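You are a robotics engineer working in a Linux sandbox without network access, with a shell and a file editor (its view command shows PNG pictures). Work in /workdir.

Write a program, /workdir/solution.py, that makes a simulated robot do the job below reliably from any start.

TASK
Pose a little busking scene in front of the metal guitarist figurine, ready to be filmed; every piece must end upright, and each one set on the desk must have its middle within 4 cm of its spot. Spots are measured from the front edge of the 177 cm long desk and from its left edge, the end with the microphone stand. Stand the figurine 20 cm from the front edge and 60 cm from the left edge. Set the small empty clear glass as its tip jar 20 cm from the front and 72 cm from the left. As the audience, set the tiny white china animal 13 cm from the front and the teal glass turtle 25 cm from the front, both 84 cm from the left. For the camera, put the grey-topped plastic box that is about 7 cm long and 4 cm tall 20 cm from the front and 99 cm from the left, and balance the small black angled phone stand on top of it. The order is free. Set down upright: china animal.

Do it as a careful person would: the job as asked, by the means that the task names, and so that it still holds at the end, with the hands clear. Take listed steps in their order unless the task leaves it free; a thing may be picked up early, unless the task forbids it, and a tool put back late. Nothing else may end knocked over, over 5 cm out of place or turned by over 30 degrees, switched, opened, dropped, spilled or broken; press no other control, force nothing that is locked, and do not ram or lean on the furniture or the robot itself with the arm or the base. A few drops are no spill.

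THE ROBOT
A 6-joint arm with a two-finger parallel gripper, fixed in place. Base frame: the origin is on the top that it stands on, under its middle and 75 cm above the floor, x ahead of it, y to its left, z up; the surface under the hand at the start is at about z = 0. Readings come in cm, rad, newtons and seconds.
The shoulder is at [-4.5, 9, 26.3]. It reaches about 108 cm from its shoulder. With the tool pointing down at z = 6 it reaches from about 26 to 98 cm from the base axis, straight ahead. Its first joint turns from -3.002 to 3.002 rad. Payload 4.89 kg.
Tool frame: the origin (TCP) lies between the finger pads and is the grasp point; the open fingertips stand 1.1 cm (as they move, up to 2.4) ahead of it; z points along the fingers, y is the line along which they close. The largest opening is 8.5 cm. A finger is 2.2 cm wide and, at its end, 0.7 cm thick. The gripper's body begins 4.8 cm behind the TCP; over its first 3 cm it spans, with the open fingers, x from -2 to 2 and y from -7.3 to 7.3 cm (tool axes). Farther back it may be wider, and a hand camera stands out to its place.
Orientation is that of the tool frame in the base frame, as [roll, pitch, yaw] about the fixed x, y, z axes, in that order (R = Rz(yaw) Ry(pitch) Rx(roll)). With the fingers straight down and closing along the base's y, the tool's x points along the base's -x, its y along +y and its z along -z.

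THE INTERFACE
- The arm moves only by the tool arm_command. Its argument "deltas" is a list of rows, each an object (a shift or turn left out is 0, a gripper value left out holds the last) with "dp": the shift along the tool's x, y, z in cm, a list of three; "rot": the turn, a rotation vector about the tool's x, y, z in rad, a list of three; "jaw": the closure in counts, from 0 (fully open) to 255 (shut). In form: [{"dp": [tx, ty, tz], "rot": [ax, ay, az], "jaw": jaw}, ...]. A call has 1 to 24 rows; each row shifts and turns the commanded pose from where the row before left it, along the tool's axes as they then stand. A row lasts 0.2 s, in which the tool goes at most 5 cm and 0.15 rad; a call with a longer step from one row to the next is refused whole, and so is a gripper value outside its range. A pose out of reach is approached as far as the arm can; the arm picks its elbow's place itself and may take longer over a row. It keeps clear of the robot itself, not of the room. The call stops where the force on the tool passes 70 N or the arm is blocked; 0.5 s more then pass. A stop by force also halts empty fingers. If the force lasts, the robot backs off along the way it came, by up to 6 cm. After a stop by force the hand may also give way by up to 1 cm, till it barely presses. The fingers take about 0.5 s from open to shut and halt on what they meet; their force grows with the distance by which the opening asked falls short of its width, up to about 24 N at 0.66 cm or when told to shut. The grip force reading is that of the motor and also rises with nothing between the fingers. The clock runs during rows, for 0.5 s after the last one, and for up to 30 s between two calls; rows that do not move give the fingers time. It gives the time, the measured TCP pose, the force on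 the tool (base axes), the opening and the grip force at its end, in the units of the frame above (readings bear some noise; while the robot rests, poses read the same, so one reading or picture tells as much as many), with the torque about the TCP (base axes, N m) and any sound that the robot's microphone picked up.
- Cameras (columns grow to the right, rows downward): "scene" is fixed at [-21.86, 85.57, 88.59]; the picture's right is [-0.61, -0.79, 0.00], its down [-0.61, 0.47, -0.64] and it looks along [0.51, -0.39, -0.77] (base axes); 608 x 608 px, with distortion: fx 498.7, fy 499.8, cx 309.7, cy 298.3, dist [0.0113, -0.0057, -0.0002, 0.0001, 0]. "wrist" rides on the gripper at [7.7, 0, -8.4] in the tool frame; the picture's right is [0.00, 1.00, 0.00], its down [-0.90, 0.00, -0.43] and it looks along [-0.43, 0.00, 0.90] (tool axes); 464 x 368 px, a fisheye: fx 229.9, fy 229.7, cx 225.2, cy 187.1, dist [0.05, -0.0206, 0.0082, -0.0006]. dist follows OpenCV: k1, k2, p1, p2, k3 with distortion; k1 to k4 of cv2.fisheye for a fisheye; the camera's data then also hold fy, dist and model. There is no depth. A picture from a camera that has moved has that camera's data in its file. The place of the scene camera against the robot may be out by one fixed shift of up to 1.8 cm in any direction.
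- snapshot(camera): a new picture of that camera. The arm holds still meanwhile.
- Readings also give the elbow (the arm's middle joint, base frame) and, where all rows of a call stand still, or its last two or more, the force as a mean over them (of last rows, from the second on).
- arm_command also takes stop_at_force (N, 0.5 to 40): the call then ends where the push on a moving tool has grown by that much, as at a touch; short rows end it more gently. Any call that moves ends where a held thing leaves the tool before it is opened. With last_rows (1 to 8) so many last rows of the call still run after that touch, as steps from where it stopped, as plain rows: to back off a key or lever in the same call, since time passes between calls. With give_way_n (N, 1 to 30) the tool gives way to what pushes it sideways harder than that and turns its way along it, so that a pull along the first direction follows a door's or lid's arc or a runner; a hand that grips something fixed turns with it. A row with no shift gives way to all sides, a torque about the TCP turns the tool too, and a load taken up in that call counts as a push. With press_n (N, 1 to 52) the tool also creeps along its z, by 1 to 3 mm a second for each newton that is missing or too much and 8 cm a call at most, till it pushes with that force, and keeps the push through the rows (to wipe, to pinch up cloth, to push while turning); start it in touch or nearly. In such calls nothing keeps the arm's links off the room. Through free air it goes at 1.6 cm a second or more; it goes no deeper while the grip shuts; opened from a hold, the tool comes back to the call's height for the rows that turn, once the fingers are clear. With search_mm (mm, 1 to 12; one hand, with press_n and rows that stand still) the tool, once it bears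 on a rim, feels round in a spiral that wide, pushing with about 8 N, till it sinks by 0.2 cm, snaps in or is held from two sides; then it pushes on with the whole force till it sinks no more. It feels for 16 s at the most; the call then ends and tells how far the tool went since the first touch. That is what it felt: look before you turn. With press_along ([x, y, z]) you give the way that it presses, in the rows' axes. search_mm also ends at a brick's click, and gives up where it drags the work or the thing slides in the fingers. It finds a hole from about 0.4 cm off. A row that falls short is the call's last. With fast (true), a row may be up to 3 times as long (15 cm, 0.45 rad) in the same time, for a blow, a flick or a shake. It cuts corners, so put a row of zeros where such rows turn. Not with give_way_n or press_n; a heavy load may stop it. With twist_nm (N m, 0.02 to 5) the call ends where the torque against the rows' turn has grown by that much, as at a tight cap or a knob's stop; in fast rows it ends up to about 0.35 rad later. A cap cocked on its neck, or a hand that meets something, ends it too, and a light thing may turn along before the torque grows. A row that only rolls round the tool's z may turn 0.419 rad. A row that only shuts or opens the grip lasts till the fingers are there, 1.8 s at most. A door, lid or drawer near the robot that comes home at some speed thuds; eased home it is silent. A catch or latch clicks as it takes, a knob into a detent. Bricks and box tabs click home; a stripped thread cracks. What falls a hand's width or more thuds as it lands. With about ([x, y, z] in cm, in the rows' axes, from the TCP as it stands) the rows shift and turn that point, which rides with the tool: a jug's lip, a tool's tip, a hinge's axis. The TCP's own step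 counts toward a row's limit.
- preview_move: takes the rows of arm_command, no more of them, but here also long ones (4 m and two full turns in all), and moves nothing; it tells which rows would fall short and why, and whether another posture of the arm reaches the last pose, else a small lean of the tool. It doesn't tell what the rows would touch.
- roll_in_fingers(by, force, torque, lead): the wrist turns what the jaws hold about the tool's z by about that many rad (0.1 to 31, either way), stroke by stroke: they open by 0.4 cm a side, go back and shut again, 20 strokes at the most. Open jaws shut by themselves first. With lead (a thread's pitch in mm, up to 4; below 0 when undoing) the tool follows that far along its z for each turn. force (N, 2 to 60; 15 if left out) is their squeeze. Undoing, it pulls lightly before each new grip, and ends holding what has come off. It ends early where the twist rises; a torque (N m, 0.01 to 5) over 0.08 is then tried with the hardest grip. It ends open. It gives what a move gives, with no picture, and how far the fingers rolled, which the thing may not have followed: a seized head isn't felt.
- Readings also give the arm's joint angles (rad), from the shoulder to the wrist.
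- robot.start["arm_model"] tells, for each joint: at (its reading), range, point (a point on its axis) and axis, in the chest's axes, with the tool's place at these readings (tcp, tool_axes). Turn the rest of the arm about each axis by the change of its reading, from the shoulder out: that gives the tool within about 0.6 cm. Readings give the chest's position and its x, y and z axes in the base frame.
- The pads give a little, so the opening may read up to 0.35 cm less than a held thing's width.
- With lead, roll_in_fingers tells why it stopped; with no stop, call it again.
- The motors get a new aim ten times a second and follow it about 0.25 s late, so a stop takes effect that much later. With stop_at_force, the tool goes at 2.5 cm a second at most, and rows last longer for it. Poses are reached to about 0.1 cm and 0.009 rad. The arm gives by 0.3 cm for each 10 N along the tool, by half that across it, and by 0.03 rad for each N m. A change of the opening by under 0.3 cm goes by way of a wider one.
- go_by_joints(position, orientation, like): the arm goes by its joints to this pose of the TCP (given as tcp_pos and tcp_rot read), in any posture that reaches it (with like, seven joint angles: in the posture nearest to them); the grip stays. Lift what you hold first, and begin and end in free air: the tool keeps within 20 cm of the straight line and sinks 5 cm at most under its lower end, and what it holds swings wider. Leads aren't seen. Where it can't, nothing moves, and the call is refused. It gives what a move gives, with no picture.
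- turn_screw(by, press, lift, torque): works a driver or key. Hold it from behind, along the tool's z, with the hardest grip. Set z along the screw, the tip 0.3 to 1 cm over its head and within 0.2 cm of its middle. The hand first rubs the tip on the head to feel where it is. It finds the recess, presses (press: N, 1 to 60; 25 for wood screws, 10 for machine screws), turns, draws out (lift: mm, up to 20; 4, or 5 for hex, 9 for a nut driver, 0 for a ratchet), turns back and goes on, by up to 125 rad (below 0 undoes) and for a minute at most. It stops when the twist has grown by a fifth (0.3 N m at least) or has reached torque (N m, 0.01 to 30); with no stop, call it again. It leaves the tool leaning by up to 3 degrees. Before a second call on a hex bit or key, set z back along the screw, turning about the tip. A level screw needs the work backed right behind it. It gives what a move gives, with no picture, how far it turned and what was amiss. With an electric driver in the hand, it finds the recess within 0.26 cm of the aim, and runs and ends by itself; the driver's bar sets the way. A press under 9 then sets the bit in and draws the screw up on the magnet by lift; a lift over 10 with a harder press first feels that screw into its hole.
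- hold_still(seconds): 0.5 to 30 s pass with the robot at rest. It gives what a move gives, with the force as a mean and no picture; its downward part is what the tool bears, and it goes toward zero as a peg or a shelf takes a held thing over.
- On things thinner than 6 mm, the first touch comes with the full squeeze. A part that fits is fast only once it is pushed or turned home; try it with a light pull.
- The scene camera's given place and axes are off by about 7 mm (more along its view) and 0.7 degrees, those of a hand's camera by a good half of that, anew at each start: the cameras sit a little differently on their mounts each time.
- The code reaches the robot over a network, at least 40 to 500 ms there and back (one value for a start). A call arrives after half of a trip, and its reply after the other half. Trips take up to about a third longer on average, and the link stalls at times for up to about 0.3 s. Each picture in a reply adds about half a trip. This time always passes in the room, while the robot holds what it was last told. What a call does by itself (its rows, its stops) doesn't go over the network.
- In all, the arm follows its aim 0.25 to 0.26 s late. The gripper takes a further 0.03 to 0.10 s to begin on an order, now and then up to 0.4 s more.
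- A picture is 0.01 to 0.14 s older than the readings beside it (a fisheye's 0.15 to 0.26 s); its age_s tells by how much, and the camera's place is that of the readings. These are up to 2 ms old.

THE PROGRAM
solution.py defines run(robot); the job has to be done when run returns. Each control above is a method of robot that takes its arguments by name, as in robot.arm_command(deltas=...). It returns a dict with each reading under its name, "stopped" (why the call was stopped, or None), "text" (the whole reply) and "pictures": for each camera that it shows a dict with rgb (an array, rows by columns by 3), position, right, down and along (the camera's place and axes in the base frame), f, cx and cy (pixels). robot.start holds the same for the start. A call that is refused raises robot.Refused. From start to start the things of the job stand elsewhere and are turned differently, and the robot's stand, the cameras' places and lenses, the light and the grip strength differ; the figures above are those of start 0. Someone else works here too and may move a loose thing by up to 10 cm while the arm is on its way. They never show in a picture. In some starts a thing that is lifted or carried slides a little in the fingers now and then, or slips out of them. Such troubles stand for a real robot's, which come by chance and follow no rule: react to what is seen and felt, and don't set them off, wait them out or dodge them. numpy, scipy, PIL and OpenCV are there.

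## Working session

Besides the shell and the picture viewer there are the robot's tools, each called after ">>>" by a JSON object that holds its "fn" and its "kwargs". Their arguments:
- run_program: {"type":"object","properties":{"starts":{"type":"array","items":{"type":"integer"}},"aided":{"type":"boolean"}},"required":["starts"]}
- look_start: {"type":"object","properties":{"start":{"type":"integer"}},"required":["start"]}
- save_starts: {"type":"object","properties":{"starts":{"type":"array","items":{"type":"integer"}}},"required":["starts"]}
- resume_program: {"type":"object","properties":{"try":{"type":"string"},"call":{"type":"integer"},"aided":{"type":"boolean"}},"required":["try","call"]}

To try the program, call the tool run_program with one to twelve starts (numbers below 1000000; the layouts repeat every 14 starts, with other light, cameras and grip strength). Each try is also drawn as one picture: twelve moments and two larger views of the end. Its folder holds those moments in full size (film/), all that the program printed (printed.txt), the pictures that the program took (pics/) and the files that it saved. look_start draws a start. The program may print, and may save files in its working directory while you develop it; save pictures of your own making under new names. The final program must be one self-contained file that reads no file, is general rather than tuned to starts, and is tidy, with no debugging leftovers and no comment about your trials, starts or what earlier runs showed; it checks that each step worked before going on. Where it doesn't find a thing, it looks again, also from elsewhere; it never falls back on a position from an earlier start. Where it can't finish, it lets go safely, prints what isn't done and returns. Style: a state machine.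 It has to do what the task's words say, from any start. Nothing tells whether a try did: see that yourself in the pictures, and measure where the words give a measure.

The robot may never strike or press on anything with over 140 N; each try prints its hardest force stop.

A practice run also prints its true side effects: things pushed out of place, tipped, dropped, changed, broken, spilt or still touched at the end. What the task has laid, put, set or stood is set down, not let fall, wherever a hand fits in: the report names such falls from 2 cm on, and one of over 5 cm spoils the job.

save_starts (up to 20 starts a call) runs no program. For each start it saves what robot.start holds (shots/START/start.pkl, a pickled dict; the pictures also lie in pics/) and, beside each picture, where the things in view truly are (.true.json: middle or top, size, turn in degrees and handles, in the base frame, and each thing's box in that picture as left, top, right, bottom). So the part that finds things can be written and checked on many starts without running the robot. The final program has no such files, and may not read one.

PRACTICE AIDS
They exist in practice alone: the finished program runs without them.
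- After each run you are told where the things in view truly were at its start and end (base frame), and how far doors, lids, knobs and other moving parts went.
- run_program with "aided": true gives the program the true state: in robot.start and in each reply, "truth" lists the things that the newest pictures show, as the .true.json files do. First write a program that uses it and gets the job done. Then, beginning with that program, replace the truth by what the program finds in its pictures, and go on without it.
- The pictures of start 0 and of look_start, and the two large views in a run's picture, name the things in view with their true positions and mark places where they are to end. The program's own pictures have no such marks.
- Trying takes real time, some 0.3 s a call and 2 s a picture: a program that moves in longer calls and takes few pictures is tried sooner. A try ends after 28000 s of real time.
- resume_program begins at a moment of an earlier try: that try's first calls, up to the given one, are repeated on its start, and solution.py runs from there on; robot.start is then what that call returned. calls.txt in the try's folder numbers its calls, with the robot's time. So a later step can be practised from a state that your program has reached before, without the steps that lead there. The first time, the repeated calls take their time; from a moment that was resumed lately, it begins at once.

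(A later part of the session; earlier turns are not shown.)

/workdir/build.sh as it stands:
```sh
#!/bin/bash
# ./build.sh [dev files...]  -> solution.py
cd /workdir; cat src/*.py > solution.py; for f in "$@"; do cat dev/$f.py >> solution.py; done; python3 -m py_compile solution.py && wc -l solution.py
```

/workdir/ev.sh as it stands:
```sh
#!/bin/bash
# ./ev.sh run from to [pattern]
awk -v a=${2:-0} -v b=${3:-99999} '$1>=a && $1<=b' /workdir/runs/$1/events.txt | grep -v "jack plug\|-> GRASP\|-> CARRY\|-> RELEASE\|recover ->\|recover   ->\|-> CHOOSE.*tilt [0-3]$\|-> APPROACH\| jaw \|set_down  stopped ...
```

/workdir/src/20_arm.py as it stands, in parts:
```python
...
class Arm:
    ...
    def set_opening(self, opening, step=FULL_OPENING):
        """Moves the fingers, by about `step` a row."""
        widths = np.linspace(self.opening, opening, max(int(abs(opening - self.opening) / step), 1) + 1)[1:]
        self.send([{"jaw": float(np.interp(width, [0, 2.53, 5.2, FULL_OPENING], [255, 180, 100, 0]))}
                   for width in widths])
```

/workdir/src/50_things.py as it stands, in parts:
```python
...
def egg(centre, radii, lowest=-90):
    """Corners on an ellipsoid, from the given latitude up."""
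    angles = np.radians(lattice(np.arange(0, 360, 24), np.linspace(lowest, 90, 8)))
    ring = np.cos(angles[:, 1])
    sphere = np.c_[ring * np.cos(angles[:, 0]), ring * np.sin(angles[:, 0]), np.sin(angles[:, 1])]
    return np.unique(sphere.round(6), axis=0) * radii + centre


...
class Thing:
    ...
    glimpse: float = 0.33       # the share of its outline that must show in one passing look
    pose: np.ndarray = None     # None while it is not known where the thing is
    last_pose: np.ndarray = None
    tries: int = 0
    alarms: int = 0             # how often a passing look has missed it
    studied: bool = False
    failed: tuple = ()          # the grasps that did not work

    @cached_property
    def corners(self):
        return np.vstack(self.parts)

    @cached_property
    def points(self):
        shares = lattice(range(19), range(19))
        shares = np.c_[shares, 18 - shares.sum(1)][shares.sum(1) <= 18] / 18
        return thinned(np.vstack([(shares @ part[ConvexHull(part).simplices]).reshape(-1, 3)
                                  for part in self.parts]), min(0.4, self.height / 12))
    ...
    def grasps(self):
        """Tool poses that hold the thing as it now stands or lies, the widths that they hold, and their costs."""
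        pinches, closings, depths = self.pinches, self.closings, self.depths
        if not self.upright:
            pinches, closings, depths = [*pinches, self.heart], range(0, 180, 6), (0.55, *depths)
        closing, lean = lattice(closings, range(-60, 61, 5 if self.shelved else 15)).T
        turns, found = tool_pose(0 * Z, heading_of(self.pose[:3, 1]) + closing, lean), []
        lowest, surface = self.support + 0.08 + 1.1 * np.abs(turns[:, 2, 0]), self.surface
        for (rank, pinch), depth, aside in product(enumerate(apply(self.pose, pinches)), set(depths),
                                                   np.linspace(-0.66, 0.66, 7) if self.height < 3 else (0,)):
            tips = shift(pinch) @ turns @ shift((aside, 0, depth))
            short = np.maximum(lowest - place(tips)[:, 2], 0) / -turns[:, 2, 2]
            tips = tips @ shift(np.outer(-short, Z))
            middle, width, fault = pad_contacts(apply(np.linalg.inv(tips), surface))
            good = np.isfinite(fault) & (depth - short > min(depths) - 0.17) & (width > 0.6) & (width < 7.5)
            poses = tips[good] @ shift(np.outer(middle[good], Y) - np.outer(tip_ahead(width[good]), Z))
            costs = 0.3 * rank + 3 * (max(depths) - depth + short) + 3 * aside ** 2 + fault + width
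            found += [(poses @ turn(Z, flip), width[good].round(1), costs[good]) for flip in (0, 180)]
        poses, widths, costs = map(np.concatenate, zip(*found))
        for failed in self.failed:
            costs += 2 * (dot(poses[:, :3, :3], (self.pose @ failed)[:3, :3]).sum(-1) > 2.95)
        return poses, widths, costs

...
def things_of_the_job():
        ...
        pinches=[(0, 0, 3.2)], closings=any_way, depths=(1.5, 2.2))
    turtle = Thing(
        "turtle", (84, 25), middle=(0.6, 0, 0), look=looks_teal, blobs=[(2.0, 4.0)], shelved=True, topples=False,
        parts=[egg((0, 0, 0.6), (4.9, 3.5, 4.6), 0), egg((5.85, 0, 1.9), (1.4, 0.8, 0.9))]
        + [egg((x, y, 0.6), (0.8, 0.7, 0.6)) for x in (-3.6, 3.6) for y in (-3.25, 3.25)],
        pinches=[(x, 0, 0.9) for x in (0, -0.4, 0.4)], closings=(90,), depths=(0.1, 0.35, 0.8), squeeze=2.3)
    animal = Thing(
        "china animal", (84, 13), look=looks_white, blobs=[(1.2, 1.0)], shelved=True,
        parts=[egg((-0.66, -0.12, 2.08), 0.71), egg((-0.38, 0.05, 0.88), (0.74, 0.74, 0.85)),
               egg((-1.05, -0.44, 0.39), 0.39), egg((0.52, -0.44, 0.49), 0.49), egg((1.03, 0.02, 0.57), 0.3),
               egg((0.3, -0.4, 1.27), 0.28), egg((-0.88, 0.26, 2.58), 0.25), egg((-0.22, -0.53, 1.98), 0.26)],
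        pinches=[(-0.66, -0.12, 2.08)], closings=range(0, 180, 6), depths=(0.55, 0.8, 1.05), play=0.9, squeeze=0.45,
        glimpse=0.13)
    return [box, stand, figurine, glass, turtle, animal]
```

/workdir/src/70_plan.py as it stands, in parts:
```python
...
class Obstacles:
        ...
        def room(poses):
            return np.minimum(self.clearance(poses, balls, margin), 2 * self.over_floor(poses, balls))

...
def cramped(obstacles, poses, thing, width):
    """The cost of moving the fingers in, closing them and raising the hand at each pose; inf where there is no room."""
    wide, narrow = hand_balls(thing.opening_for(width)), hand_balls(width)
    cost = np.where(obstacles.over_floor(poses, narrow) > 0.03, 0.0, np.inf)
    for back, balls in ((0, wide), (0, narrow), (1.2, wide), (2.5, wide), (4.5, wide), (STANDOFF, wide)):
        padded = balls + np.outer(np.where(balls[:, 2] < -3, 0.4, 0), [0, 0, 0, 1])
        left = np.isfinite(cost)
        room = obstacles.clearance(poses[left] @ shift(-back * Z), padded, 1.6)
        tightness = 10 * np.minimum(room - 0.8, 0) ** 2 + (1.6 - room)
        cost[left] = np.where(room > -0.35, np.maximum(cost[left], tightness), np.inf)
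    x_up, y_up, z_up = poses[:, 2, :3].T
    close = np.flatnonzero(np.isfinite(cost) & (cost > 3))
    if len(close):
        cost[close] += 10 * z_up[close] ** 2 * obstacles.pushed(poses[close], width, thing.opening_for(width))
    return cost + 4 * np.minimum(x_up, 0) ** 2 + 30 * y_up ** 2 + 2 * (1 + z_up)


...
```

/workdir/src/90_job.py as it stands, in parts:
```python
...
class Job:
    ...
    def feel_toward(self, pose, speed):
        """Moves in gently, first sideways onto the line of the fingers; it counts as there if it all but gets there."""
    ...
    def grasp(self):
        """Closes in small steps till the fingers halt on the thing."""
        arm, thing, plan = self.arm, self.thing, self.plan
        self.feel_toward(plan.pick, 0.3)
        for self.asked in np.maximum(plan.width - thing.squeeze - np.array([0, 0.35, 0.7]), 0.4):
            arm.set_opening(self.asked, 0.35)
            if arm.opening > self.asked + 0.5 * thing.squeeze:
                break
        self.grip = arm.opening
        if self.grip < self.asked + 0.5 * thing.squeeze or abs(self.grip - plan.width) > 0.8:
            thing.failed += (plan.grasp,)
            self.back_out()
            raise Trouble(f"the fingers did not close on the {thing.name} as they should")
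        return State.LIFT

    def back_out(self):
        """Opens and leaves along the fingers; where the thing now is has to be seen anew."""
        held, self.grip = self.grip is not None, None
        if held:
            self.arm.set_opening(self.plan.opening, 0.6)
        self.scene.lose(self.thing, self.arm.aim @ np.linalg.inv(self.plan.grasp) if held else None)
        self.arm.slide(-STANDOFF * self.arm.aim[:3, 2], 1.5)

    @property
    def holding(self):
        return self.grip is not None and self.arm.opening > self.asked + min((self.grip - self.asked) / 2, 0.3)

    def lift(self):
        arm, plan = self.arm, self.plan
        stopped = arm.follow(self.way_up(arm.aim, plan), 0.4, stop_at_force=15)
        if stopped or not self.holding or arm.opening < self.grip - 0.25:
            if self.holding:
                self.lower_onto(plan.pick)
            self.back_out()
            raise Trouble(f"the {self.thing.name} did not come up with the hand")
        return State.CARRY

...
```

```bash
cd /workdir && mkdir -p bak/src_021 && cp src/*.py bak/src_021/ && python3 - <<'E'
import re
def sub(f,a,b):
    s=open(f).read(); assert s.count(a)==1,(f,a,s.count(a)); open(f,'w').write(s.replace(a,b))
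f='src/50_things.py'
sub(f,'''        parts=[egg((-0.66, -0.12, 2.08), 0.71), egg((-0.38, 0.05, 0.88), (0.74, 0.74, 0.85)),
               egg((-1.05, -0.44, 0.39), 0.39), egg((0.52, -0.44, 0.49), 0.49), egg((1.03, 0.02, 0.57), 0.3),
               egg((0.3, -0.4, 1.27), 0.28), egg((-0.88, 0.26, 2.58), 0.25), egg((-0.22, -0.53, 1.98), 0.26)],
        pinches=[(-0.66, -0.12, 2.08)], closings=range(0, 180, 6), depths=(0.55, 0.8, 1.05), play=0.9, squeeze=0.45,
        glimpse=0.13)''','''        parts=[egg((-0.66, -0.12, 2.05), (0.82, 0.71, 0.66)), egg((-0.38, 0.02, 0.94), (0.75, 0.74, 0.92)),
               egg((-1.05, -0.44, 0.39), 0.38), egg((0.52, -0.44, 0.49), 0.49), egg((1.03, 0.02, 0.57), 0.3),
               egg((0.27, -0.42, 1.3), 0.28), egg((-0.93, 0.35, 2.56), 0.25), egg((-0.3, -0.45, 1.98), 0.26)],
        pinches=[(-0.66, -0.12, 2.05)], closings=range(0, 180, 6), depths=(0.75, 0.9, 1.05), play=0.9, squeeze=0.45,
        glimpse=0.13)''')
sub(f,'if self.height < 3 else (0,)):','if self.tiny else (0,)):')
sub(f,'''    @cached_property
    def heart(self):''','''    @property
    def tiny(self):
        return self.height < 3

    @cached_property
    def heart(self):''')
f='src/70_plan.py'
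sub(f,'''        padded = balls + np.outer(np.where(balls[:, 2] < -3, 0.4, 0), [0, 0, 0, 1])
''','''        padded = balls + np.outer(np.where(balls[:, 2] < -3, 0.4, -0.2 * thing.tiny), [0, 0, 0, 1])
''')
f='src/90_job.py'
sub(f,'''        """Closes in small steps till the fingers halt on the thing."""
        arm, thing, plan = self.arm, self.thing, self.plan
        self.feel_toward(plan.pick, 0.3)
        for self.asked in np.maximum(plan.width - thing.squeeze - np.array([0, 0.35, 0.7]), 0.4):
            arm.set_opening(self.asked, 0.35)
            if arm.opening > self.asked + 0.5 * thing.squeeze:
                break
        self.grip = arm.opening
        if self.grip < self.asked + 0.5 * thing.squeeze or abs(self.grip - plan.width) > 0.8:
''','''        """Closes in small steps till the fingers halt. That turns a tiny thing, so it is let settle and taken anew."""
        arm, thing, plan = self.arm, self.thing, self.plan
        self.feel_toward(plan.pick, 0.3)
        for self.asked in np.maximum(plan.width - thing.squeeze - np.array([0, 0.35, 0.7]), 0.4):
            arm.set_opening(self.asked, 0.35)
            if arm.opening > self.asked + 0.4 * thing.squeeze:
                break
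        if thing.tiny:
            self.asked = max(arm.opening - 0.35, 0.4)
            arm.set_opening(arm.opening + 0.45)
            arm.set_opening(self.asked, 0.35)
        self.grip = arm.opening
        if self.grip < self.asked + 0.4 * thing.squeeze or abs(self.grip - plan.width) > 0.8:
''')
E
cd dev; timeout 550 python3 r3.py animal 2>&1 | cut -c1-190
```

```text
013_start0_animal_0.pkl [60.05 73.01 25.35] 8 12s
   head  155 lean 50 y   65 cam 0.8 w 1.7 fault 3.19 head [ 0.7 -0.9] c [-0.2 -0.3] [ 0.7 -0.8] fl 0.12 put 50 riser -0.22 mon 0.68 pipe 3.00
   head  155 lean 50 y   65 cam 0.8 w 1.7 fault 3.19 head [ 0.7 -0.9] c [-0.2 -0.3] [ 0.7 -0.8] fl 0.12 put 50 riser -0.22 mon 0.68 pipe 3.00
013_start2_animal_0.pkl [50.05 72.01 25.6 ] 8 15s
   head  110 lean 40 y   20 cam 0.6 w 1.4 fault 0.20 head [ 0.2 -0.9] c [ 0.2 -0.8] [ 0.4 -1.3] fl 0.51 put 40 riser 1.03 mon 3.00 pipe 0.09
   head  110 lean 45 y   20 cam 0.7 w 1.4 fault 0.16 head [ 0.2 -0.9] c [ 0.2 -0.8] [-0.3 -0. ] fl 0.48 put 45 riser 0.87 mon 3.00 pipe 0.08
013_start2_animal_6.pkl [56.05 76.83 26.96] 3 20s
   head  104 lean 35 y   14 cam -0.6 w 2.6 fault 0.94 head [ 0.9 -0.4] c [ 0.8 -0.3] [ 0.5 -0.6] fl 0.46 put 35 riser 0.27 mon 0.98 pipe 1.62
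013_start9_animal_0.pkl [60.04 72.87 25.46] 8 15s
   head  155 lean 55 y   65 cam 0.8 w 1.7 fault 2.97 head [ 0.4 -0.7] c [-0.4 -0.3] [ 0.4 -0.7] fl 0.36 put 55 riser -0.30 mon 1.06 pipe 3.00
   head  155 lean 55 y   65 cam 0.8 w 1.7 fault 3.36 head [ 0.7 -0.7] c [-0.2 -0.3] [ 0.6 -0.7] fl 0.18 put 55 riser -0.20 mon 1.13 pipe 3.00
015_start14_animal_0.pkl [60.15 72.95 25.41] 8 13s
   head  155 lean 50 y   65 cam 0.8 w 1.7 fault 3.52 head [ 0.7 -0.7] c [-0.2 -0.2] [ 0.7 -0.6] fl 0.22 put 50 riser -0.06 mon 0.87 pipe 3.00
   head  155 lean 50 y   65 cam 0.8 w 1.7 fault 2.91 head [ 0.4 -0.7] c [-0.4 -0.2] [ 0.4 -0.6] fl 0.39 put 50 riser -0.17 mon 0.80 pipe 3.00
015_start14_animal_14.pkl [63.17 72.99 25.45] 8 18s
   head  121 lean 45 y   31 cam 0.7 w 1.8 fault 1.82 head [ 0.  -1.1] c [-0.7 -0.4] [-1. -0.] fl 0.53 put 45 riser 2.12 mon 3.00 pipe 3.00
   head  115 lean 35 y   25 cam 0.6 w 1.8 fault 2.42 head [-0.2 -1. ] c [-0.9 -0.3] [-0.2 -0.9] fl 0.69 put 35 riser 2.13 mon 1.94 pipe 3.00
015_start14_animal_28.pkl [62.28 72.68 25.93] 3 23s
   head   91 lean 20 y    1 cam -0.3 w 2.8 fault 0.09 head [-1.1 -0.5] c [ 0.5 -0.6] [ 0.6 -0.6] fl 0.08 put 20 riser 1.03 mon 1.97 pipe 3.00
015_start17_animal_0.pkl [60.13 72.92 25.45] 8 13s
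   head  150 lean 45 y   60 cam 0.7 w 1.7 fault 4.38 head [ 0.7 -0.7] c [-0.1 -0.1] [ 0.7 -0.6] fl 0.28 put 45 riser -0.18 mon 1.43 pipe 3.00
   head  150 lean 45 y   60 cam 0.7 w 1.7 fault 4.38 head [ 0.7 -0.7] c [-0.1 -0.1] [ 0.7 -0.6] fl 0.28 put 45 riser -0.18 mon 1.43 pipe 3.00
```

```bash
cd /workdir && python3 - <<'E'
def sub(f,a,b):
    s=open(f).read(); assert s.count(a)==1,(f,a,s.count(a)); open(f,'w').write(s.replace(a,b))
sub('src/70_plan.py','''    """The cost of moving the fingers in, closing them and raising the hand at each pose; inf where there is no room."""
''','''    """The cost of moving the fingers in and closing them at each pose; inf where there is no room.

    Stereo maps things a little too fat, so the fingers may graze the map to get a good hold of a tiny thing."""
''')
E
./build.sh log
```

```text
1617 solution.py
```

>>> {"fn": "run_program", "kwargs": {"starts": [28,34,30,24,27,21,22,23,25,26], "aided": true}}

```text
start 28: the program ran to its end; ended at 507 s after 224 calls; force stops 0; side effects: none; picture: runs/025_start28/film.png
truly, at the start (base frame, cm): guitarist figurine middle [12.6, 57.2, 8.9], turned -134.0 degrees; desk front strip top [0.5, 50.0, 0.0], turned -90.0 degrees; small glass middle [13.3, 44.6, 1.8], turned -70.0 degrees; small china animal middle [59.0, 77.0, 26.7], turned -90.0 degrees; project box middle [20.0, 36.0, 2.1], turned -90.0 degrees; phone stand middle [22.7, 45.5, 3.3], turned -28.0 degrees; teal glass turtle middle [61.4, 53.8, 26.8], turned -78.0 degrees
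truly, at the end (base frame, cm): guitarist figurine middle [5.3, 76.2, 8.9], turned -124.0 degrees; desk front strip top [0.5, 50.0, 0.0], turned -90.0 degrees; small glass middle [5.7, 64.5, 1.8], turned -60.0 degrees; small china animal middle [-0.9, 52.4, 1.3], turned 107.0 degrees; project box middle [5.8, 37.4, 2.1], turned -70.0 degrees; phone stand middle [5.9, 37.6, 7.4], turned -71.0 degrees; teal glass turtle middle [11.2, 51.9, 2.6], turned -50.0 degrees; jack plug middle [21.0, 69.2, 0.5], turned -91.0 degrees; plush toy middle [23.1, 82.8, 2.1]; patch cable middle [25.7, 75.3, 0.3]; mute button middle [19.6, 91.5, 3.1], slid to -0.0 (shut 0.0, open 0.3); mute box middle [20.1, 92.4, 1.4], turned -74.0 degrees; jack plug middle [34.0, 75.3, 0.5], turned -25.0 degrees; red wire middle [31.3, 56.2, 1.2]; wire connector middle [34.1, 79.8, 0.2], turned -95.0 degrees; left control key middle [31.5, 51.5, 2.5], slid to -0.0 (shut 0.0, open 0.4)
truly, parts that move: mute button slides from 0 (shut) to 3 (open) mm: -0 at the start, -0 to -0 on the way, -0 at the end; microphone turns from -25 (shut) to 25 (open) degrees: 0 at the start, 0 to 0 on the way, 0 at the end; head thumb screw turns from 0 (shut) to 180 (open) degrees: 0 at the start, 0 to 0 on the way, 0 at the end; microphone pole slides from 0 (shut) to 60 (open) mm: -0 at the start, -0 to -0 on the way, -0 at the end; left control key slides from 0 (shut) to 4 (open) mm: -0 at the start, -0 to -0 on the way, -0 at the end; system key slides from 0 (shut) to 4 (open) mm: -0 at the start, -0 to -0 on the way, -0 at the end; left shift key slides from 0 (shut) to 4 (open) mm: -0 at the start, -0 to -0 on the way, -0 at the end; left alt key slides from 0 (shut) to 4 (open) mm: -0 at the start, -0 to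 -0 on the way, -0 at the end
the scene is set

start 34: the program ran to its end; ended at 555 s after 267 calls; force stops 0; side effects: none; picture: runs/025_start34/film.png
truly, at the start (base frame, cm): guitarist figurine middle [56.9, -13.2, 8.9], turned -169.0 degrees; desk front strip top [50.0, -0.5, 0.0], turned 180.0 degrees; small glass middle [43.3, 2.9, 1.8], turned 135.0 degrees; small china animal middle [86.3, -61.8, 26.7], turned 29.0 degrees; project box middle [36.0, -20.0, 2.1], turned 180.0 degrees; phone stand middle [48.4, -23.3, 3.3], turned 84.0 degrees; teal glass turtle middle [53.8, -61.4, 26.8], turned -168.0 degrees
truly, at the end (base frame, cm): guitarist figurine middle [76.0, -5.8, 8.9], turned -155.0 degrees; desk front strip top [50.0, -0.5, 0.0], turned 180.0 degrees; small glass middle [64.2, -5.8, 1.8], turned 136.0 degrees; small china animal middle [51.9, 1.1, 1.3], turned 96.0 degrees; project box middle [37.4, -5.7, 2.1], turned -160.0 degrees; phone stand middle [37.2, -5.6, 7.4], turned 19.0 degrees; teal glass turtle middle [51.8, -11.2, 2.6], turned -140.0 degrees; jack plug middle [69.2, -21.0, 0.5], turned 179.0 degrees; plush toy middle [82.8, -23.1, 2.1]; patch cable middle [75.3, -25.7, 0.3]; mute button middle [91.5, -19.6, 3.1], slid to -0.0 (shut 0.0, open 0.3); mute box middle [92.4, -20.1, 1.4], turned -164.0 degrees; jack plug middle [75.3, -34.0, 0.5], turned -115.0 degrees; red wire middle [56.2, -31.3, 1.2]; left control key middle [51.5, -31.5, 2.5], slid to -0.0 (shut 0.0, open 0.4); wire connector middle [79.8, -34.1, 0.2], turned 175.0 degrees
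truly, parts that move: mute button slides from 0 (shut) to 3 (open) mm: -0 at the start, -0 to -0 on the way, -0 at the end; microphone turns from -25 (shut) to 25 (open) degrees: 0 at the start, 0 to 0 on the way, 0 at the end; head thumb screw turns from 0 (shut) to 180 (open) degrees: 0 at the start, 0 to 0 on the way, 0 at the end; left control key slides from 0 (shut) to 4 (open) mm: -0 at the start, -0 to -0 on the way, -0 at the end; system key slides from 0 (shut) to 4 (open) mm: -0 at the start, -0 to -0 on the way, -0 at the end; left shift key slides from 0 (shut) to 4 (open) mm: -0 at the start, -0 to -0 on the way, -0 at the end; left alt key slides from 0 (shut) to 4 (open) mm: -0 at the start, -0 to -0 on the way, -0 at the end; caps lock key slides from 0 (shut) to 4 (open) mm: -0 at the start, -0 to -0 on the way, -0 at the end
grasp: the fingers did not close on the china animal as they should
the scene is set

start 30: the program ran to its end; ended at 526 s after 255 calls; force stops 0; side effects: none; picture: runs/025_start30/film.png
truly, at the start (base frame, cm): guitarist figurine middle [52.4, 35.3, 8.9], turned 72.0 degrees; desk front strip top [32.2, 31.5, 0.0], turned -135.0 degrees; small glass middle [36.9, 27.2, 1.8], turned -119.0 degrees; small china animal middle [99.1, 16.9, 26.7], turned -42.0 degrees; project box middle [37.2, 9.8, 2.1], turned -143.0 degrees; phone stand middle [44.0, 15.0, 3.3], turned -105.0 degrees; teal glass turtle middle [77.9, -8.9, 26.8], turned -123.0 degrees; baseball middle [67.7, -17.6, 27.9], turned -75.0 degrees; orange lip balm middle [70.5, -12.7, 26.6], turned -23.0 degrees; ball rest middle [67.7, -17.6, 24.4], turned -135.0 degrees; rubber ring middle [51.3, -39.9, 24.5], turned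 -135.0 degrees; finned heat sink middle [70.4, -12.4, 25.0], turned -135.0 degrees; dark wooden turtle middle [75.3, -19.0, 27.2], turned 51.0 degrees
truly, at the end (base frame, cm): guitarist figurine middle [54.5, 46.6, 8.9], turned 80.0 degrees; desk front strip top [32.2, 31.5, 0.0], turned -135.0 degrees; small glass middle [45.8, 37.9, 1.8], turned -109.0 degrees; small china animal middle [32.4, 34.2, 1.3], turned -16.0 degrees; project box middle [26.7, 18.8, 2.1], turned -145.0 degrees; phone stand middle [26.5, 18.9, 7.4], turned -145.0 degrees; teal glass turtle middle [41.0, 25.2, 2.6], turned -94.0 degrees; jack plug middle [60.3, 30.5, 0.5], turned -136.0 degrees; plush toy middle [71.4, 38.7, 2.1]; patch cable middle [67.9, 31.5, 0.3]; mute button middle [75.0, 47.3, 3.1], slid to -0.0 (shut 0.0, open 0.3); mute box middle [76.0, 47.6, 1.4], turned -119.0 degrees; jack plug middle [73.7, 25.7, 0.5], turned -70.0 degrees; red wire middle [58.3, 14.1, 1.2]; left control key middle [55.1, 10.6, 2.5], slid to -0.0 (shut 0.0, open 0.4); wire connector middle [77.0, 28.8, 0.2], turned -140.0 degrees
truly, parts that move: mute button slides from 0 (shut) to 3 (open) mm: -0 at the start, -0 to -0 on the way, -0 at the end; microphone turns from -25 (shut) to 25 (open) degrees: 0 at the start, 0 to 0 on the way, 0 at the end; head thumb screw turns from 0 (shut) to 180 (open) degrees: 0 at the start, 0 to 0 on the way, 0 at the end; left control key slides from 0 (shut) to 4 (open) mm: -0 at the start, -0 to -0 on the way, -0 at the end; system key slides from 0 (shut) to 4 (open) mm: -0 at the start, -0 to -0 on the way, -0 at the end; left shift key slides from 0 (shut) to 4 (open) mm: -0 at the start, -0 to -0 on the way, -0 at the end; left alt key slides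 from 0 (shut) to 4 (open) mm: -0 at the start, -0 to -0 on the way, -0 at the end; caps lock key slides from 0 (shut) to 4 (open) mm: -0 at the start, -0 to -0 on the way, -0 at the end
the scene is set

start 24: the program ran to its end; ended at 489 s after 220 calls; force stops 0; side effects: none; picture: runs/025_start24/film.png
truly, at the start (base frame, cm): guitarist figurine middle [12.1, 66.7, 8.9], turned 104.0 degrees; desk front strip top [0.5, 50.0, 0.0], turned -90.0 degrees; small glass middle [2.4, 49.8, 1.8], turned 41.0 degrees; small china animal middle [58.3, 86.5, 26.7], turned -19.0 degrees; project box middle [18.6, 36.9, 2.1], turned 170.0 degrees; phone stand middle [22.7, 43.5, 3.3], turned -12.0 degrees; teal glass turtle middle [61.5, 53.8, 26.8], turned -78.0 degrees; baseball middle [60.3, 40.4, 27.9], turned -30.0 degrees
truly, at the end (base frame, cm): guitarist figurine middle [5.9, 77.3, 8.9], turned 102.0 degrees; desk front strip top [0.5, 50.0, 0.0], turned -90.0 degrees; small glass middle [5.1, 64.2, 1.8], turned 21.0 degrees; small china animal middle [-1.0, 52.9, 1.3], turned 10.0 degrees; project box middle [6.1, 37.9, 2.1], turned -170.0 degrees; phone stand middle [6.2, 37.8, 7.4], turned 11.0 degrees; teal glass turtle middle [11.4, 52.2, 2.6], turned -50.0 degrees; jack plug middle [21.1, 69.2, 0.5], turned -91.0 degrees; plush toy middle [23.2, 82.8, 2.1]; patch cable middle [25.7, 75.3, 0.3]; mute button middle [19.6, 91.5, 3.1], slid to -0.0 (shut 0.0, open 0.3); mute box middle [20.1, 92.4, 1.4], turned -74.0 degrees; jack plug middle [34.0, 75.3, 0.5], turned -25.0 degrees; red wire middle [31.3, 56.2, 1.2]; wire connector middle [34.1, 79.8, 0.2], turned -95.0 degrees; mute box lead middle [29.3, 96.7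, 6.6]
truly, parts that move: mute button slides from 0 (shut) to 3 (open) mm: -0 at the start, -0 to -0 on the way, -0 at the end; microphone turns from -25 (shut) to 25 (open) degrees: 0 at the start, 0 to 0 on the way, 0 at the end; head thumb screw turns from 0 (shut) to 180 (open) degrees: 0 at the start, 0 to 0 on the way, 0 at the end; microphone pole slides from 0 (shut) to 60 (open) mm: -0 at the start, -0 to -0 on the way, -0 at the end; left control key slides from 0 (shut) to 4 (open) mm: -0 at the start, -0 to -0 on the way, -0 at the end; system key slides from 0 (shut) to 4 (open) mm: -0 at the start, -0 to -0 on the way, -0 at the end; left shift key slides from 0 (shut) to 4 (open) mm: -0 at the start, -0 to -0 on the way, -0 at the end; left alt key slides from 0 (shut) to 4 (open) mm: -0 at the start, -0 to -0 on the way, -0 at the end
the scene is set

start 27: the program ran to its end; ended at 523 s after 226 calls; force stops 0; side effects: none; picture: runs/025_start27/film.png
truly, at the start (base frame, cm): guitarist figurine middle [13.3, 65.3, 8.9], turned -71.0 degrees; desk front strip top [0.5, 50.0, 0.0], turned -90.0 degrees; small glass middle [12.6, 44.2, 1.8], turned -5.0 degrees; small china animal middle [59.0, 77.0, 26.7], turned -90.0 degrees; project box middle [20.4, 41.0, 2.1], turned -55.0 degrees; phone stand middle [20.2, 49.8, 3.3], turned -90.0 degrees; teal glass turtle middle [61.5, 53.8, 26.8], turned -78.0 degrees; baseball middle [60.3, 40.4, 27.9], turned -30.0 degrees; orange lip balm middle [58.9, 45.9, 26.6], turned 22.0 degrees; finned heat sink middle [58.6, 46.0, 25.0], turned -90.0 degrees; monitor power button middle [62.8, 58.5, 33.1], slid to -0.0 (shut 0.0, open 0.2); dark wooden turtle middle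 [66.7, 44.8, 27.2], turned 96.0 degrees; grey eraser middle [57.0, 59.9, 24.7], turned -84.0 degrees; brass turtle middle [59.9, 65.6, 25.7], turned -86.0 degrees; rubber ring middle [64.5, 13.0, 24.5], turned -90.0 degrees
truly, at the end (base frame, cm): guitarist figurine middle [6.1, 75.8, 8.9], turned -64.0 degrees; desk front strip top [0.5, 50.0, 0.0], turned -90.0 degrees; small glass middle [6.0, 64.1, 1.8], turned 5.0 degrees; small china animal middle [-1.2, 51.9, 1.3], turned -28.0 degrees; project box middle [6.0, 37.1, 2.1], turned -41.0 degrees; phone stand middle [5.9, 37.1, 7.4], turned -40.0 degrees; teal glass turtle middle [11.3, 51.8, 2.6], turned -51.0 degrees; jack plug middle [21.1, 69.2, 0.5], turned -91.0 degrees; patch cable middle [25.7, 75.3, 0.3]; plush toy middle [23.2, 82.8, 2.1]; jack plug middle [34.0, 75.3, 0.5], turned -25.0 degrees; mute button middle [19.6, 91.5, 3.1], slid to -0.0 (shut 0.0, open 0.3); red wire middle [31.3, 56.2, 1.2]; small speaker middle [33.3, 56.2, 0.8], turned -104.0 degrees; left control key middle [31.5, 51.5, 2.5], slid to -0.0 (shut 0.0, open 0.4); mute box middle [20.1, 92.4, 1.4], turned -74.0 degrees
truly, parts that move: monitor power button slides from 0 (shut) to 2 (open) mm: -0 at the start, -0 to -0 on the way, -0 at the end; mute button slides from 0 (shut) to 3 (open) mm: -0 at the start, -0 to -0 on the way, -0 at the end; microphone turns from -25 (shut) to 25 (open) degrees: 0 at the start, 0 to 0 on the way, 0 at the end; head thumb screw turns from 0 (shut) to 180 (open) degrees: 0 at the start, 0 to 0 on the way, 0 at the end; microphone pole slides from 0 (shut) to 60 (open) mm: -0 at the start, -0 to -0 on the way, -0 at the end; left control key slides from 0 (shut) to 4 (open) mm: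 -0 at the start, -0 to -0 on the way, -0 at the end; system key slides from 0 (shut) to 4 (open) mm: -0 at the start, -0 to -0 on the way, -0 at the end; left shift key slides from 0 (shut) to 4 (open) mm: -0 at the start, -0 to -0 on the way, -0 at the end
the scene is set

start 21: the program ran to its end; ended at 481 s after 227 calls; force stops 0; side effects: none; picture: runs/025_start21/film.png
truly, at the start (base frame, cm): guitarist figurine middle [11.6, 64.8, 8.9], turned -43.0 degrees; desk front strip top [0.5, 50.0, 0.0], turned -90.0 degrees; small glass middle [10.6, 46.9, 1.8], turned -99.0 degrees; small china animal middle [59.0, 77.0, 26.7], turned -90.0 degrees; project box middle [19.8, 41.3, 2.1], turned 47.0 degrees; phone stand middle [20.1, 49.5, 3.3], turned -109.0 degrees; teal glass turtle middle [61.5, 53.8, 26.8], turned -78.0 degrees; baseball middle [60.3, 40.4, 27.9], turned -30.0 degrees; orange lip balm middle [58.9, 45.9, 26.6], turned 22.0 degrees; finned heat sink middle [58.6, 46.0, 25.0], turned -90.0 degrees; rubber ring middle [64.5, 13.0, 24.5], turned -90.0 degrees; dark wooden turtle middle [66.7, 44.8, 27.2], turned 96.0 degrees; monitor power button middle [62.8, 58.5, 33.1], slid to -0.0 (shut 0.0, open 0.2)
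truly, at the end (base frame, cm): guitarist figurine middle [6.0, 76.2, 8.9], turned -33.0 degrees; desk front strip top [0.5, 50.0, 0.0], turned -90.0 degrees; small glass middle [5.9, 64.3, 1.8], turned -89.0 degrees; small china animal middle [-0.9, 52.0, 1.3], turned 106.0 degrees; project box middle [4.9, 37.8, 2.1], turned 20.0 degrees; phone stand middle [4.8, 37.9, 7.4], turned -161.0 degrees; teal glass turtle middle [11.0, 51.9, 2.6], turned -50.0 degrees; jack plug middle [21.1, 69.2, 0.5], turned -91.0 degrees; plush toy middle [23.2, 82.8, 2.1]; patch cable middle [25.7, 75.3, 0.3]; mute button middle [19.6, 91.5, 3.1], slid to -0.0 (shut 0.0, open 0.3); mute box middle [20.1, 92.4, 1.4], turned -74.0 degrees; jack plug middle [34.0, 75.3, 0.5], turned -25.0 degrees; mute box lead middle [29.3, 96.7, 6.6]; wire connector middle [34.1, 79.8, 0.2], turned -95.0 degrees; red wire middle [31.3, 56.2, 1.2]
truly, parts that move: monitor power button slides from 0 (shut) to 2 (open) mm: -0 at the start, -0 to -0 on the way, -0 at the end; mute button slides from 0 (shut) to 3 (open) mm: -0 at the start, -0 to -0 on the way, -0 at the end; microphone turns from -25 (shut) to 25 (open) degrees: 0 at the start, 0 to 0 on the way, 0 at the end; head thumb screw turns from 0 (shut) to 180 (open) degrees: 0 at the start, 0 to 0 on the way, 0 at the end; microphone pole slides from 0 (shut) to 60 (open) mm: -0 at the start, -0 to -0 on the way, -0 at the end; left control key slides from 0 (shut) to 4 (open) mm: -0 at the start, -0 to -0 on the way, -0 at the end; system key slides from 0 (shut) to 4 (open) mm: -0 at the start, -0 to -0 on the way, -0 at the end; left shift key slides from 0 (shut) to 4 (open) mm: -0 at the start, -0 to -0 on the way, -0 at the end
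the scene is set

start 22: the program ran to its end; ended at 451 s after 222 calls; force stops 0; side effects: none; picture: runs/025_start22/film.png
truly, at the start (base frame, cm): guitarist figurine middle [12.4, 58.8, 8.9], turned -150.0 degrees; desk front strip top [0.5, 50.0, 0.0], turned -90.0 degrees; small glass middle [0.1, 45.3, 1.8], turned 60.0 degrees; small china animal middle [59.0, 77.0, 26.7], turned -90.0 degrees; project box middle [19.4, 38.5, 2.1], turned 57.0 degrees; phone stand middle [23.5, 48.1, 3.3], turned -23.0 degrees; teal glass turtle middle [61.4, 53.8, 26.8], turned -78.0 degrees
truly, at the end (base frame, cm): guitarist figurine middle [5.3, 76.5, 8.9], turned -147.0 degrees; desk front strip top [0.5, 50.0, 0.0], turned -90.0 degrees; small glass middle [5.8, 64.8, 1.8], turned 56.0 degrees; small china animal middle [-1.5, 52.9, 1.3], turned -24.0 degrees; project box middle [6.1, 38.1, 2.1], turned 70.0 degrees; phone stand middle [6.1, 38.0, 7.4], turned 70.0 degrees; teal glass turtle middle [11.2, 52.6, 2.6], turned -49.0 degrees; jack plug middle [21.0, 69.2, 0.5], turned -91.0 degrees; patch cable middle [25.7, 75.3, 0.3]; plush toy middle [23.1, 82.8, 2.1]; jack plug middle [34.0, 75.3, 0.5], turned -25.0 degrees; mute button middle [19.6, 91.5, 3.1], slid to -0.0 (shut 0.0, open 0.3); red wire middle [31.3, 56.2, 1.2]; mute box middle [20.1, 92.4, 1.4], turned -74.0 degrees; small speaker middle [33.3, 56.2, 0.8], turned -104.0 degrees; left control key middle [31.5, 51.5, 2.5], slid to -0.0 (shut 0.0, open 0.4)
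truly, parts that move: mute button slides from 0 (shut) to 3 (open) mm: -0 at the start, -0 to -0 on the way, -0 at the end; microphone turns from -25 (shut) to 25 (open) degrees: 0 at the start, 0 to 0 on the way, 0 at the end; head thumb screw turns from 0 (shut) to 180 (open) degrees: 0 at the start, 0 to 0 on the way, 0 at the end; left control key slides from 0 (shut) to 4 (open) mm: -0 at the start, -0 to -0 on the way, -0 at the end; system key slides from 0 (shut) to 4 (open) mm: -0 at the start, -0 to -0 on the way, -0 at the end; left shift key slides from 0 (shut) to 4 (open) mm: -0 at the start, -0 to -0 on the way, -0 at the end; caps lock key slides from 0 (shut) to 4 (open) mm: -0 at the start, -0 to -0 on the way, -0 at the end; left alt key slides from 0 (shut) to 4 (open) mm: -0 at the start, -0 to -0 on the way, -0 at the end
the scene is set

start 23: the program ran to its end; ended at 477 s after 221 calls; force stops 0; side effects: none; picture: runs/025_start23/film.png
truly, at the start (base frame, cm): guitarist figurine middle [52.8, 35.9, 8.9], turned -98.0 degrees; desk front strip top [35.7, 35.0, 0.0], turned -135.0 degrees; small glass middle [27.4, 34.1, 1.8], turned 59.0 degrees; small china animal middle [96.1, 12.7, 26.7], turned -135.0 degrees; project box middle [39.6, 11.3, 2.1], turned -135.0 degrees; phone stand middle [49.3, 18.0, 3.3], turned 155.0 degrees; teal glass turtle middle [81.5, -5.4, 26.8], turned -123.0 degrees
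truly, at the end (base frame, cm): guitarist figurine middle [58.1, 49.2, 8.9], turned -89.0 degrees; desk front strip top [35.7, 35.0, 0.0], turned -135.0 degrees; small glass middle [49.6, 41.1, 1.8], turned 48.0 degrees; small china animal middle [36.5, 37.3, 1.3], turned 63.0 degrees; project box middle [30.5, 22.2, 2.1], turned -115.0 degrees; phone stand middle [30.5, 22.0, 7.4], turned -115.0 degrees; teal glass turtle middle [44.5, 28.7, 2.6], turned -95.0 degrees; jack plug middle [63.8, 34.1, 0.5], turned -136.0 degrees; plush toy middle [74.9, 42.2, 2.1]; patch cable middle [71.4, 35.0, 0.3]; mute button middle [78.6, 50.8, 3.1], slid to -0.0 (shut 0.0, open 0.3); mute box middle [79.6, 51.2, 1.4], turned -119.0 degrees; jack plug middle [77.3, 29.2, 0.5], turned -70.0 degrees; red wire middle [61.9, 17.6, 1.2]; left control key middle [58.7, 14.2, 2.5], slid to -0.0 (shut 0.0, open 0.4); wire connector middle [80.5, 32.3, 0.2], turned -140.0 degrees
truly, parts that move: mute button slides from 0 (shut) to 3 (open) mm: -0 at the start, -0 to -0 on the way, -0 at the end; microphone turns from -25 (shut) to 25 (open) degrees: 0 at the start, 0 to 0 on the way, 0 at the end; head thumb screw turns from 0 (shut) to 180 (open) degrees: 0 at the start, 0 to 0 on the way, 0 at the end; left control key slides from 0 (shut) to 4 (open) mm: -0 at the start, -0 to -0 on the way, -0 at the end; system key slides from 0 (shut) to 4 (open) mm: -0 at the start, -0 to -0 on the way, -0 at the end; left shift key slides from 0 (shut) to 4 (open) mm: -0 at the start, -0 to -0 on the way, -0 at the end; left alt key slides from 0 (shut) to 4 (open) mm: -0 at the start, -0 to -0 on the way, -0 at the end; caps lock key slides from 0 (shut) to 4 (open) mm: -0 at the start, -0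 to -0 on the way, -0 at the end
the scene is set

start 25: the program ran to its end; ended at 467 s after 222 calls; force stops 0; side effects: none; picture: runs/025_start25/film.png
truly, at the start (base frame, cm): guitarist figurine middle [53.2, 37.8, 8.9], turned -99.0 degrees; desk front strip top [35.7, 35.0, 0.0], turned -135.0 degrees; small glass middle [31.0, 37.7, 1.8], turned 109.0 degrees; small china animal middle [96.1, 12.7, 26.7], turned -135.0 degrees; project box middle [40.8, 13.9, 2.1], turned -42.0 degrees; phone stand middle [49.0, 18.0, 3.3], turned -72.0 degrees; teal glass turtle middle [81.5, -5.4, 26.8], turned -123.0 degrees; orange lip balm middle [74.1, -9.1, 26.6], turned -23.0 degrees; baseball middle [71.2, -14.0, 27.9], turned -75.0 degrees; finned heat sink middle [73.9, -8.9, 25.0], turned -135.0 degrees; monitor power button middle [85.8, -3.0, 33.1], slid to -0.0 (shut 0.0, open 0.2); grey eraser middle [82.7, 2.1, 24.7], turned -129.0 degrees; ball rest middle [71.2, -14.0, 24.4], turned -135.0 degrees; brass turtle middle [88.7, 4.1, 25.7], turned -131.0 degrees; dark wooden turtle middle [78.9, -15.5, 27.2], turned 51.0 degrees
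truly, at the end (base frame, cm): guitarist figurine middle [58.2, 49.2, 8.9], turned -88.0 degrees; desk front strip top [35.7, 35.0, 0.0], turned -135.0 degrees; small glass middle [49.4, 41.2, 1.8], turned 98.0 degrees; small china animal middle [36.1, 37.1, 1.3], turned 64.0 degrees; project box middle [30.9, 21.9, 2.1], turned -25.0 degrees; phone stand middle [30.9, 21.9, 7.4], turned -26.0 degrees; teal glass turtle middle [44.6, 28.8, 2.6], turned -97.0 degrees; jack plug middle [63.8, 34.1, 0.5], turned -136.0 degrees; plush toy middle [74.9, 42.2, 2.1]; patch cable middle [71.4, 35.1, 0.3]; mute button middle [78.6, 50.8, 3.1], slid to -0.0 (shut 0.0, open 0.3); mute box middle [79.6, 51.2, 1.4], turned -119.0 degrees; jack plug middle [77.3, 29.2, 0.5], turned -70.0 degrees; red wire middle [61.9, 17.6, 1.2]; left control key middle [58.7, 14.2, 2.5], slid to -0.0 (shut 0.0, open 0.4); wire connector middle [80.5, 32.3, 0.2], turned -140.0 degrees
truly, parts that move: monitor power button slides from 0 (shut) to 2 (open) mm: -0 at the start, -0 to -0 on the way, -0 at the end; mute button slides from 0 (shut) to 3 (open) mm: -0 at the start, -0 to -0 on the way, -0 at the end; microphone turns from -25 (shut) to 25 (open) degrees: 0 at the start, 0 to 0 on the way, 0 at the end; head thumb screw turns from 0 (shut) to 180 (open) degrees: 0 at the start, 0 to 0 on the way, 0 at the end; left control key slides from 0 (shut) to 4 (open) mm: -0 at the start, -0 to -0 on the way, -0 at the end; system key slides from 0 (shut) to 4 (open) mm: -0 at the start, -0 to -0 on the way, -0 at the end; left shift key slides from 0 (shut) to 4 (open) mm: -0 at the start, -0 to -0 on the way, -0 at the end; left alt key slides from 0 (shut) to 4 (open) mm: -0 at the start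, -0 to -0 on the way, -0 at the end
the scene is set

start 26: the program ran to its end; ended at 536 s after 240 calls; force stops 0; side effects: none; picture: runs/025_start26/film.png
truly, at the start (base frame, cm): guitarist figurine middle [50.8, 36.3, 8.9], turned 156.0 degrees; desk front strip top [32.2, 31.5, 0.0], turned -135.0 degrees; small glass middle [38.7, 19.2, 1.8], turned -16.0 degrees; small china animal middle [92.6, 9.2, 26.7], turned -135.0 degrees; project box middle [36.1, 7.8, 2.1], turned -135.0 degrees; phone stand middle [43.5, 11.8, 3.3], turned -29.0 degrees; teal glass turtle middle [77.9, -8.9, 26.8], turned -123.0 degrees
truly, at the end (base frame, cm): guitarist figurine middle [54.1, 46.5, 8.9], turned 161.0 degrees; desk front strip top [32.2, 31.5, 0.0], turned -135.0 degrees; small glass middle [46.1, 37.7, 1.8], turned 4.0 degrees; small china animal middle [32.7, 33.8, 1.3], turned 72.0 degrees; project box middle [27.1, 18.5, 2.1], turned -105.0 degrees; phone stand middle [27.0, 18.6, 7.4], turned 75.0 degrees; teal glass turtle middle [41.0, 25.4, 2.6], turned -95.0 degrees; jack plug middle [60.3, 30.5, 0.5], turned -136.0 degrees; plush toy middle [71.4, 38.7, 2.1]; patch cable middle [67.9, 31.5, 0.3]; mute button middle [75.0, 47.3, 3.1], slid to -0.0 (shut 0.0, open 0.3); mute box middle [76.0, 47.6, 1.4], turned -119.0 degrees; jack plug middle [73.7, 25.7, 0.5], turned -70.0 degrees; red wire middle [58.3, 14.1, 1.2]; left control key middle [55.1, 10.6, 2.5], slid to -0.0 (shut 0.0, open 0.4); wire connector middle [77.0, 28.8, 0.2], turned -140.0 degrees
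truly, parts that move: mute button slides from 0 (shut) to 3 (open) mm: -0 at the start, -0 to -0 on the way, -0 at the end; microphone turns from -25 (shut) to 25 (open) degrees: 0 at the start, 0 to 0 on the way, 0 at the end; head thumb screw turns from 0 (shut) to 180 (open) degrees: 0 at the start, 0 to 0 on the way, 0 at the end; left control key slides from 0 (shut) to 4 (open) mm: -0 at the start, -0 to -0 on the way, -0 at the end; system key slides from 0 (shut) to 4 (open) mm: -0 at the start, -0 to -0 on the way, -0 at the end; left shift key slides from 0 (shut) to 4 (open) mm: -0 at the start, -0 to -0 on the way, -0 at the end; left alt key slides from 0 (shut) to 4 (open) mm: -0 at the start, -0 to -0 on the way, -0 at the end; caps lock key slides from 0 (shut) to 4 (open) mm: -0 at the start, -0 to -0 on the way, -0 at the end
something near the box is no longer where it was
the scene is set
```

```bash
cd /workdir; mkdir -p bak/src_025; cp src/*.py bak/src_025; for r in runs/025_*; do echo "$(basename $r): $(grep -E "LIFT china|SET_DOWN china" $r/events.txt | sed 's/.*animal open//; s/F \[[^]]*\]//; s/at \[[^]]*\]//; s/  */ /g' | tr '\n' '|')"; ./ev.sh $(basename $r) 0 9999 "TROUBLE|MOVED|check False|stopped|LYING|SHORT"; done; ./ev.sh 025_start34 380 9999 | head -40
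```

```text
025_start21:  1.54 tilt 5| 1.54 tilt 5|
025_start22:  1.52 tilt 5| 1.52 tilt 5|
 215.5 79 grasp TRUE-MOVED stand [88.9 37.5 0.] [88.5 37.6 0.] tilt 0
025_start23:  1.52 tilt 7| 1.52 tilt 7|
025_start24:  1.6 tilt 0| 1.55 tilt 2|
025_start25:  1.47 tilt 5| 1.47 tilt 7|
025_start26:  1.52 tilt 7| 1.52 tilt 7|
 186.2 72 reach TRUE-MOVED stand [92.94 36.42 0.] [91.17 30.83 0.] tilt 0
 190.0 72 reach check False box 0.89/0.08, 0.00/4.24
025_start27:  1.47 tilt 5| 1.47 tilt 5|
025_start28:  1.46 tilt 6| 1.45 tilt 6|
025_start30:  1.6 tilt 3| 1.6 tilt 4|
 156.1 67 release check False guita 0.14/0.50
 431.3 130 study find animal 7 0.70 (49.2,72.3,25.5) | 0.54 (50.0,71.9,26.9) LYING | 0.41 (44.1,71.0,24.2)
025_start34:  1.84 tilt 4| 1.68 tilt 11|
 425.4 136 grasp TROUBLE the fingers did not close on the animal as they should
 410.7 136 reach check True 0.87/0.04
 410.7 136 reach plan pick [50.89 75.25 28.9] z [-0.34 0.68 -0.64] x [-0.29 0.57 0.77] put [85.01 12.95 3.48] z [-0.66 0.38 -0.64]
 414.3 136 approach check True 0.82/0.05
 425.4 136 grasp TROUBLE the fingers did not close on the animal as they should
 443.7 145 search find animal 6 0.77 (50.0,75.9,25.4) | 0.39 (61.4,77.5,25.6) | 0.38 (48.2,71.7,23.8)
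 468.7 160 study find animal 6 0.75 (50.0,75.9,25.4) | 0.39 (48.1,71.7,23.6) | 0.18 (54.0,72.1,26.1)
 502.9 177 reach check True 0.86/0.00
 502.9 177 reach plan pick [50.86 75.35 28.89] z [-0.35 0.68 -0.64] x [-0.3 0.57 0.77] put [85.01 12.95 3.48] z [-0.66 0.38 -0.64]
 506.4 177 approach check True 0.83/0.08
 513.3 177 grasp -> LIFT animal open 1.84 at [0. 0.02 0.11] tilt 4
 528.4 178 carry check True glass 0.75/0.05, turtl 0.78/0.08
 528.4 178 carry -> SET_DOWN animal open 1.68 at [0.05 -0.08 1.52] tilt 11
 535.1 178 release check True 0.77/0.29, glass 0.72/0.08, turtl 0.78/0.04, 0.45/0.37
 554.7 179 review find box 4 0.53 (98.5,18.8,0.0)
 554.7 181 review find stand 4 0.59 (99.5,19.7,4.1)
 554.7 184 review find figurine 4 0.55 (59.2,19.6,0.0)
 554.7 184 review find glass 4 0.78 (72.3,20.0,0.0)
 554.7 185 review find turtle 4 0.76 (83.8,24.6,0.0)
 554.7 188 review find animal 4 0.69 (84.6,13.1,0.0)
 554.7 188 review -> CHOOSE animal
 554.7 188 finish -> DONE animal
```

```bash
cd /workdir && awk '$1>=410 && $1<=536' runs/025_start34/events.txt | grep -E "jaw|GRASP|plan|MOVED" | grep -v "jack plug" | cut -c1-200; cat dev/r2.py; ./ev.sh 025_start30 140 190
```

```text
 410.7   136 reach     plan pick [50.89 75.25 28.9 ] z [-0.34  0.68 -0.64] x [-0.29  0.57  0.77] inobj [-0.46  0.89  3.48] put [85.01 12.95  3.48] z [-0.66  0.38 -0.64]
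 414.3   136 approach  -> GRASP china animal err [ 0.04 -0.24  0.12] yaw -2.36 tilt 3
 417.3   136 grasp     jaw 209.05 2.01 11.7 [-0.1, 1.0, 3.9]
 418.6   136 grasp     jaw 182.08 2.42 0.1 [-0.3, -0.9, -0.8]
 420.7   136 grasp     jaw 205.79 1.75 3.0 [-0.4, 0.1, 2.4]
 421.9   136 grasp     jaw 168.91 2.93 0.0 [-0.4, 0.6, 0.4]
 425.4   136 search    jaw 0.0 8.51 0.1 [-0.8, 0.3, -0.1]
 468.7   177 reach     jaw 168.91 2.9 0.1 [-0.1, -0.3, 0.2]
 502.9   177 reach     plan pick [50.86 75.35 28.89] z [-0.35  0.68 -0.64] x [-0.3   0.57  0.77] inobj [-0.46  0.89  3.48] put [85.01 12.95  3.48] z [-0.66  0.38 -0.64]
 506.4   177 approach  -> GRASP china animal err [ 0.01 -0.14  0.11] yaw -3.59 tilt 3
 509.4   177 grasp     jaw 209.05 1.85 8.8 [-0.3, -0.1, 2.7]
 511.0   177 grasp     jaw 186.82 2.24 0.1 [0.0, -0.5, -0.5]
 512.3   177 grasp     jaw 210.53 1.84 7.4 [-0.7, -0.6, 2.7]
 530.9   178 release   jaw 168.91 2.9 0.0 [-0.2, -0.5, 0.3]
 535.1   178 review    jaw 0.0 8.47 0.0 [0.5, -0.2, 0.1]
# cache studied scenes: pose + surfaces
from lib import *
for r,name,k in (('013_start0','china animal',0),('013_start9','china animal',0),('013_start2','china animal',0),('013_start2','china animal',6),('015_start14','china animal',0),('015_start14','china animal',14),('015_start14','china animal',28),('015_start17','china animal',0),('015_start14','turtle',0),('015_start17','turtle',0),('013_start2','turtle',0)):
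    L,V=loadlog(r); S=scene_of(L,V); t=S.named(name); W=[v for v in V if v.state in('study','search') and v.thing==t.name][k:][:7]; c=place(W[0].true[t.name][0]); del V
    for o in S.things:
        if o is not t: o.pose=W[0].true[o.name][0]
    S.find(t,W,c,5); S.scan(W,13,.3,lambda p:np.linalg.norm(p-c,axis=1)<20)
    print(r,name,k,c,place(t.pose),heading_of(t.pose[:3,0]),t.pose[2,:3],t.support,flush=True)
    pickle.dump(dict(start=L['start'],F=L['F'],desk=S.desk,surfaces=S.surfaces,poses={o.name:o.pose for o in S.things},name=name),open(f'/workdir/cache/{r}_{name[-6:]}_{k}.pkl','wb'))
 145.0 67 grasp -> LIFT figurine open 2.75 at [0.03 -0.02 -0.03] tilt 0
 150.0 67 carry check True *guita 0.37/1.42
 150.0 67 carry -> SET_DOWN figurine open 2.79 at [-0.04 -0.17 1.75] tilt 10
 156.1 67 release check False guita 0.14/0.50
 156.1 67 release -> CHOOSE figurine
 171.8 70 search find figurine 4 0.61 (62.5,22.8,0.0) | 0.20 (44.6,32.8,0.0) | 0.13 (53.0,29.9,0.0)
 184.1 71 reach check True guita 0.66/0.04
 184.1 71 reach plan pick [62.25 22.73 16.91] z [0. 0. -1.] x [-0.1 -0.99 -0.] put [60.42 20.33 16.91] z [0. 0. -1.]
 187.2 71 approach check True guita 0.63/0.19
```

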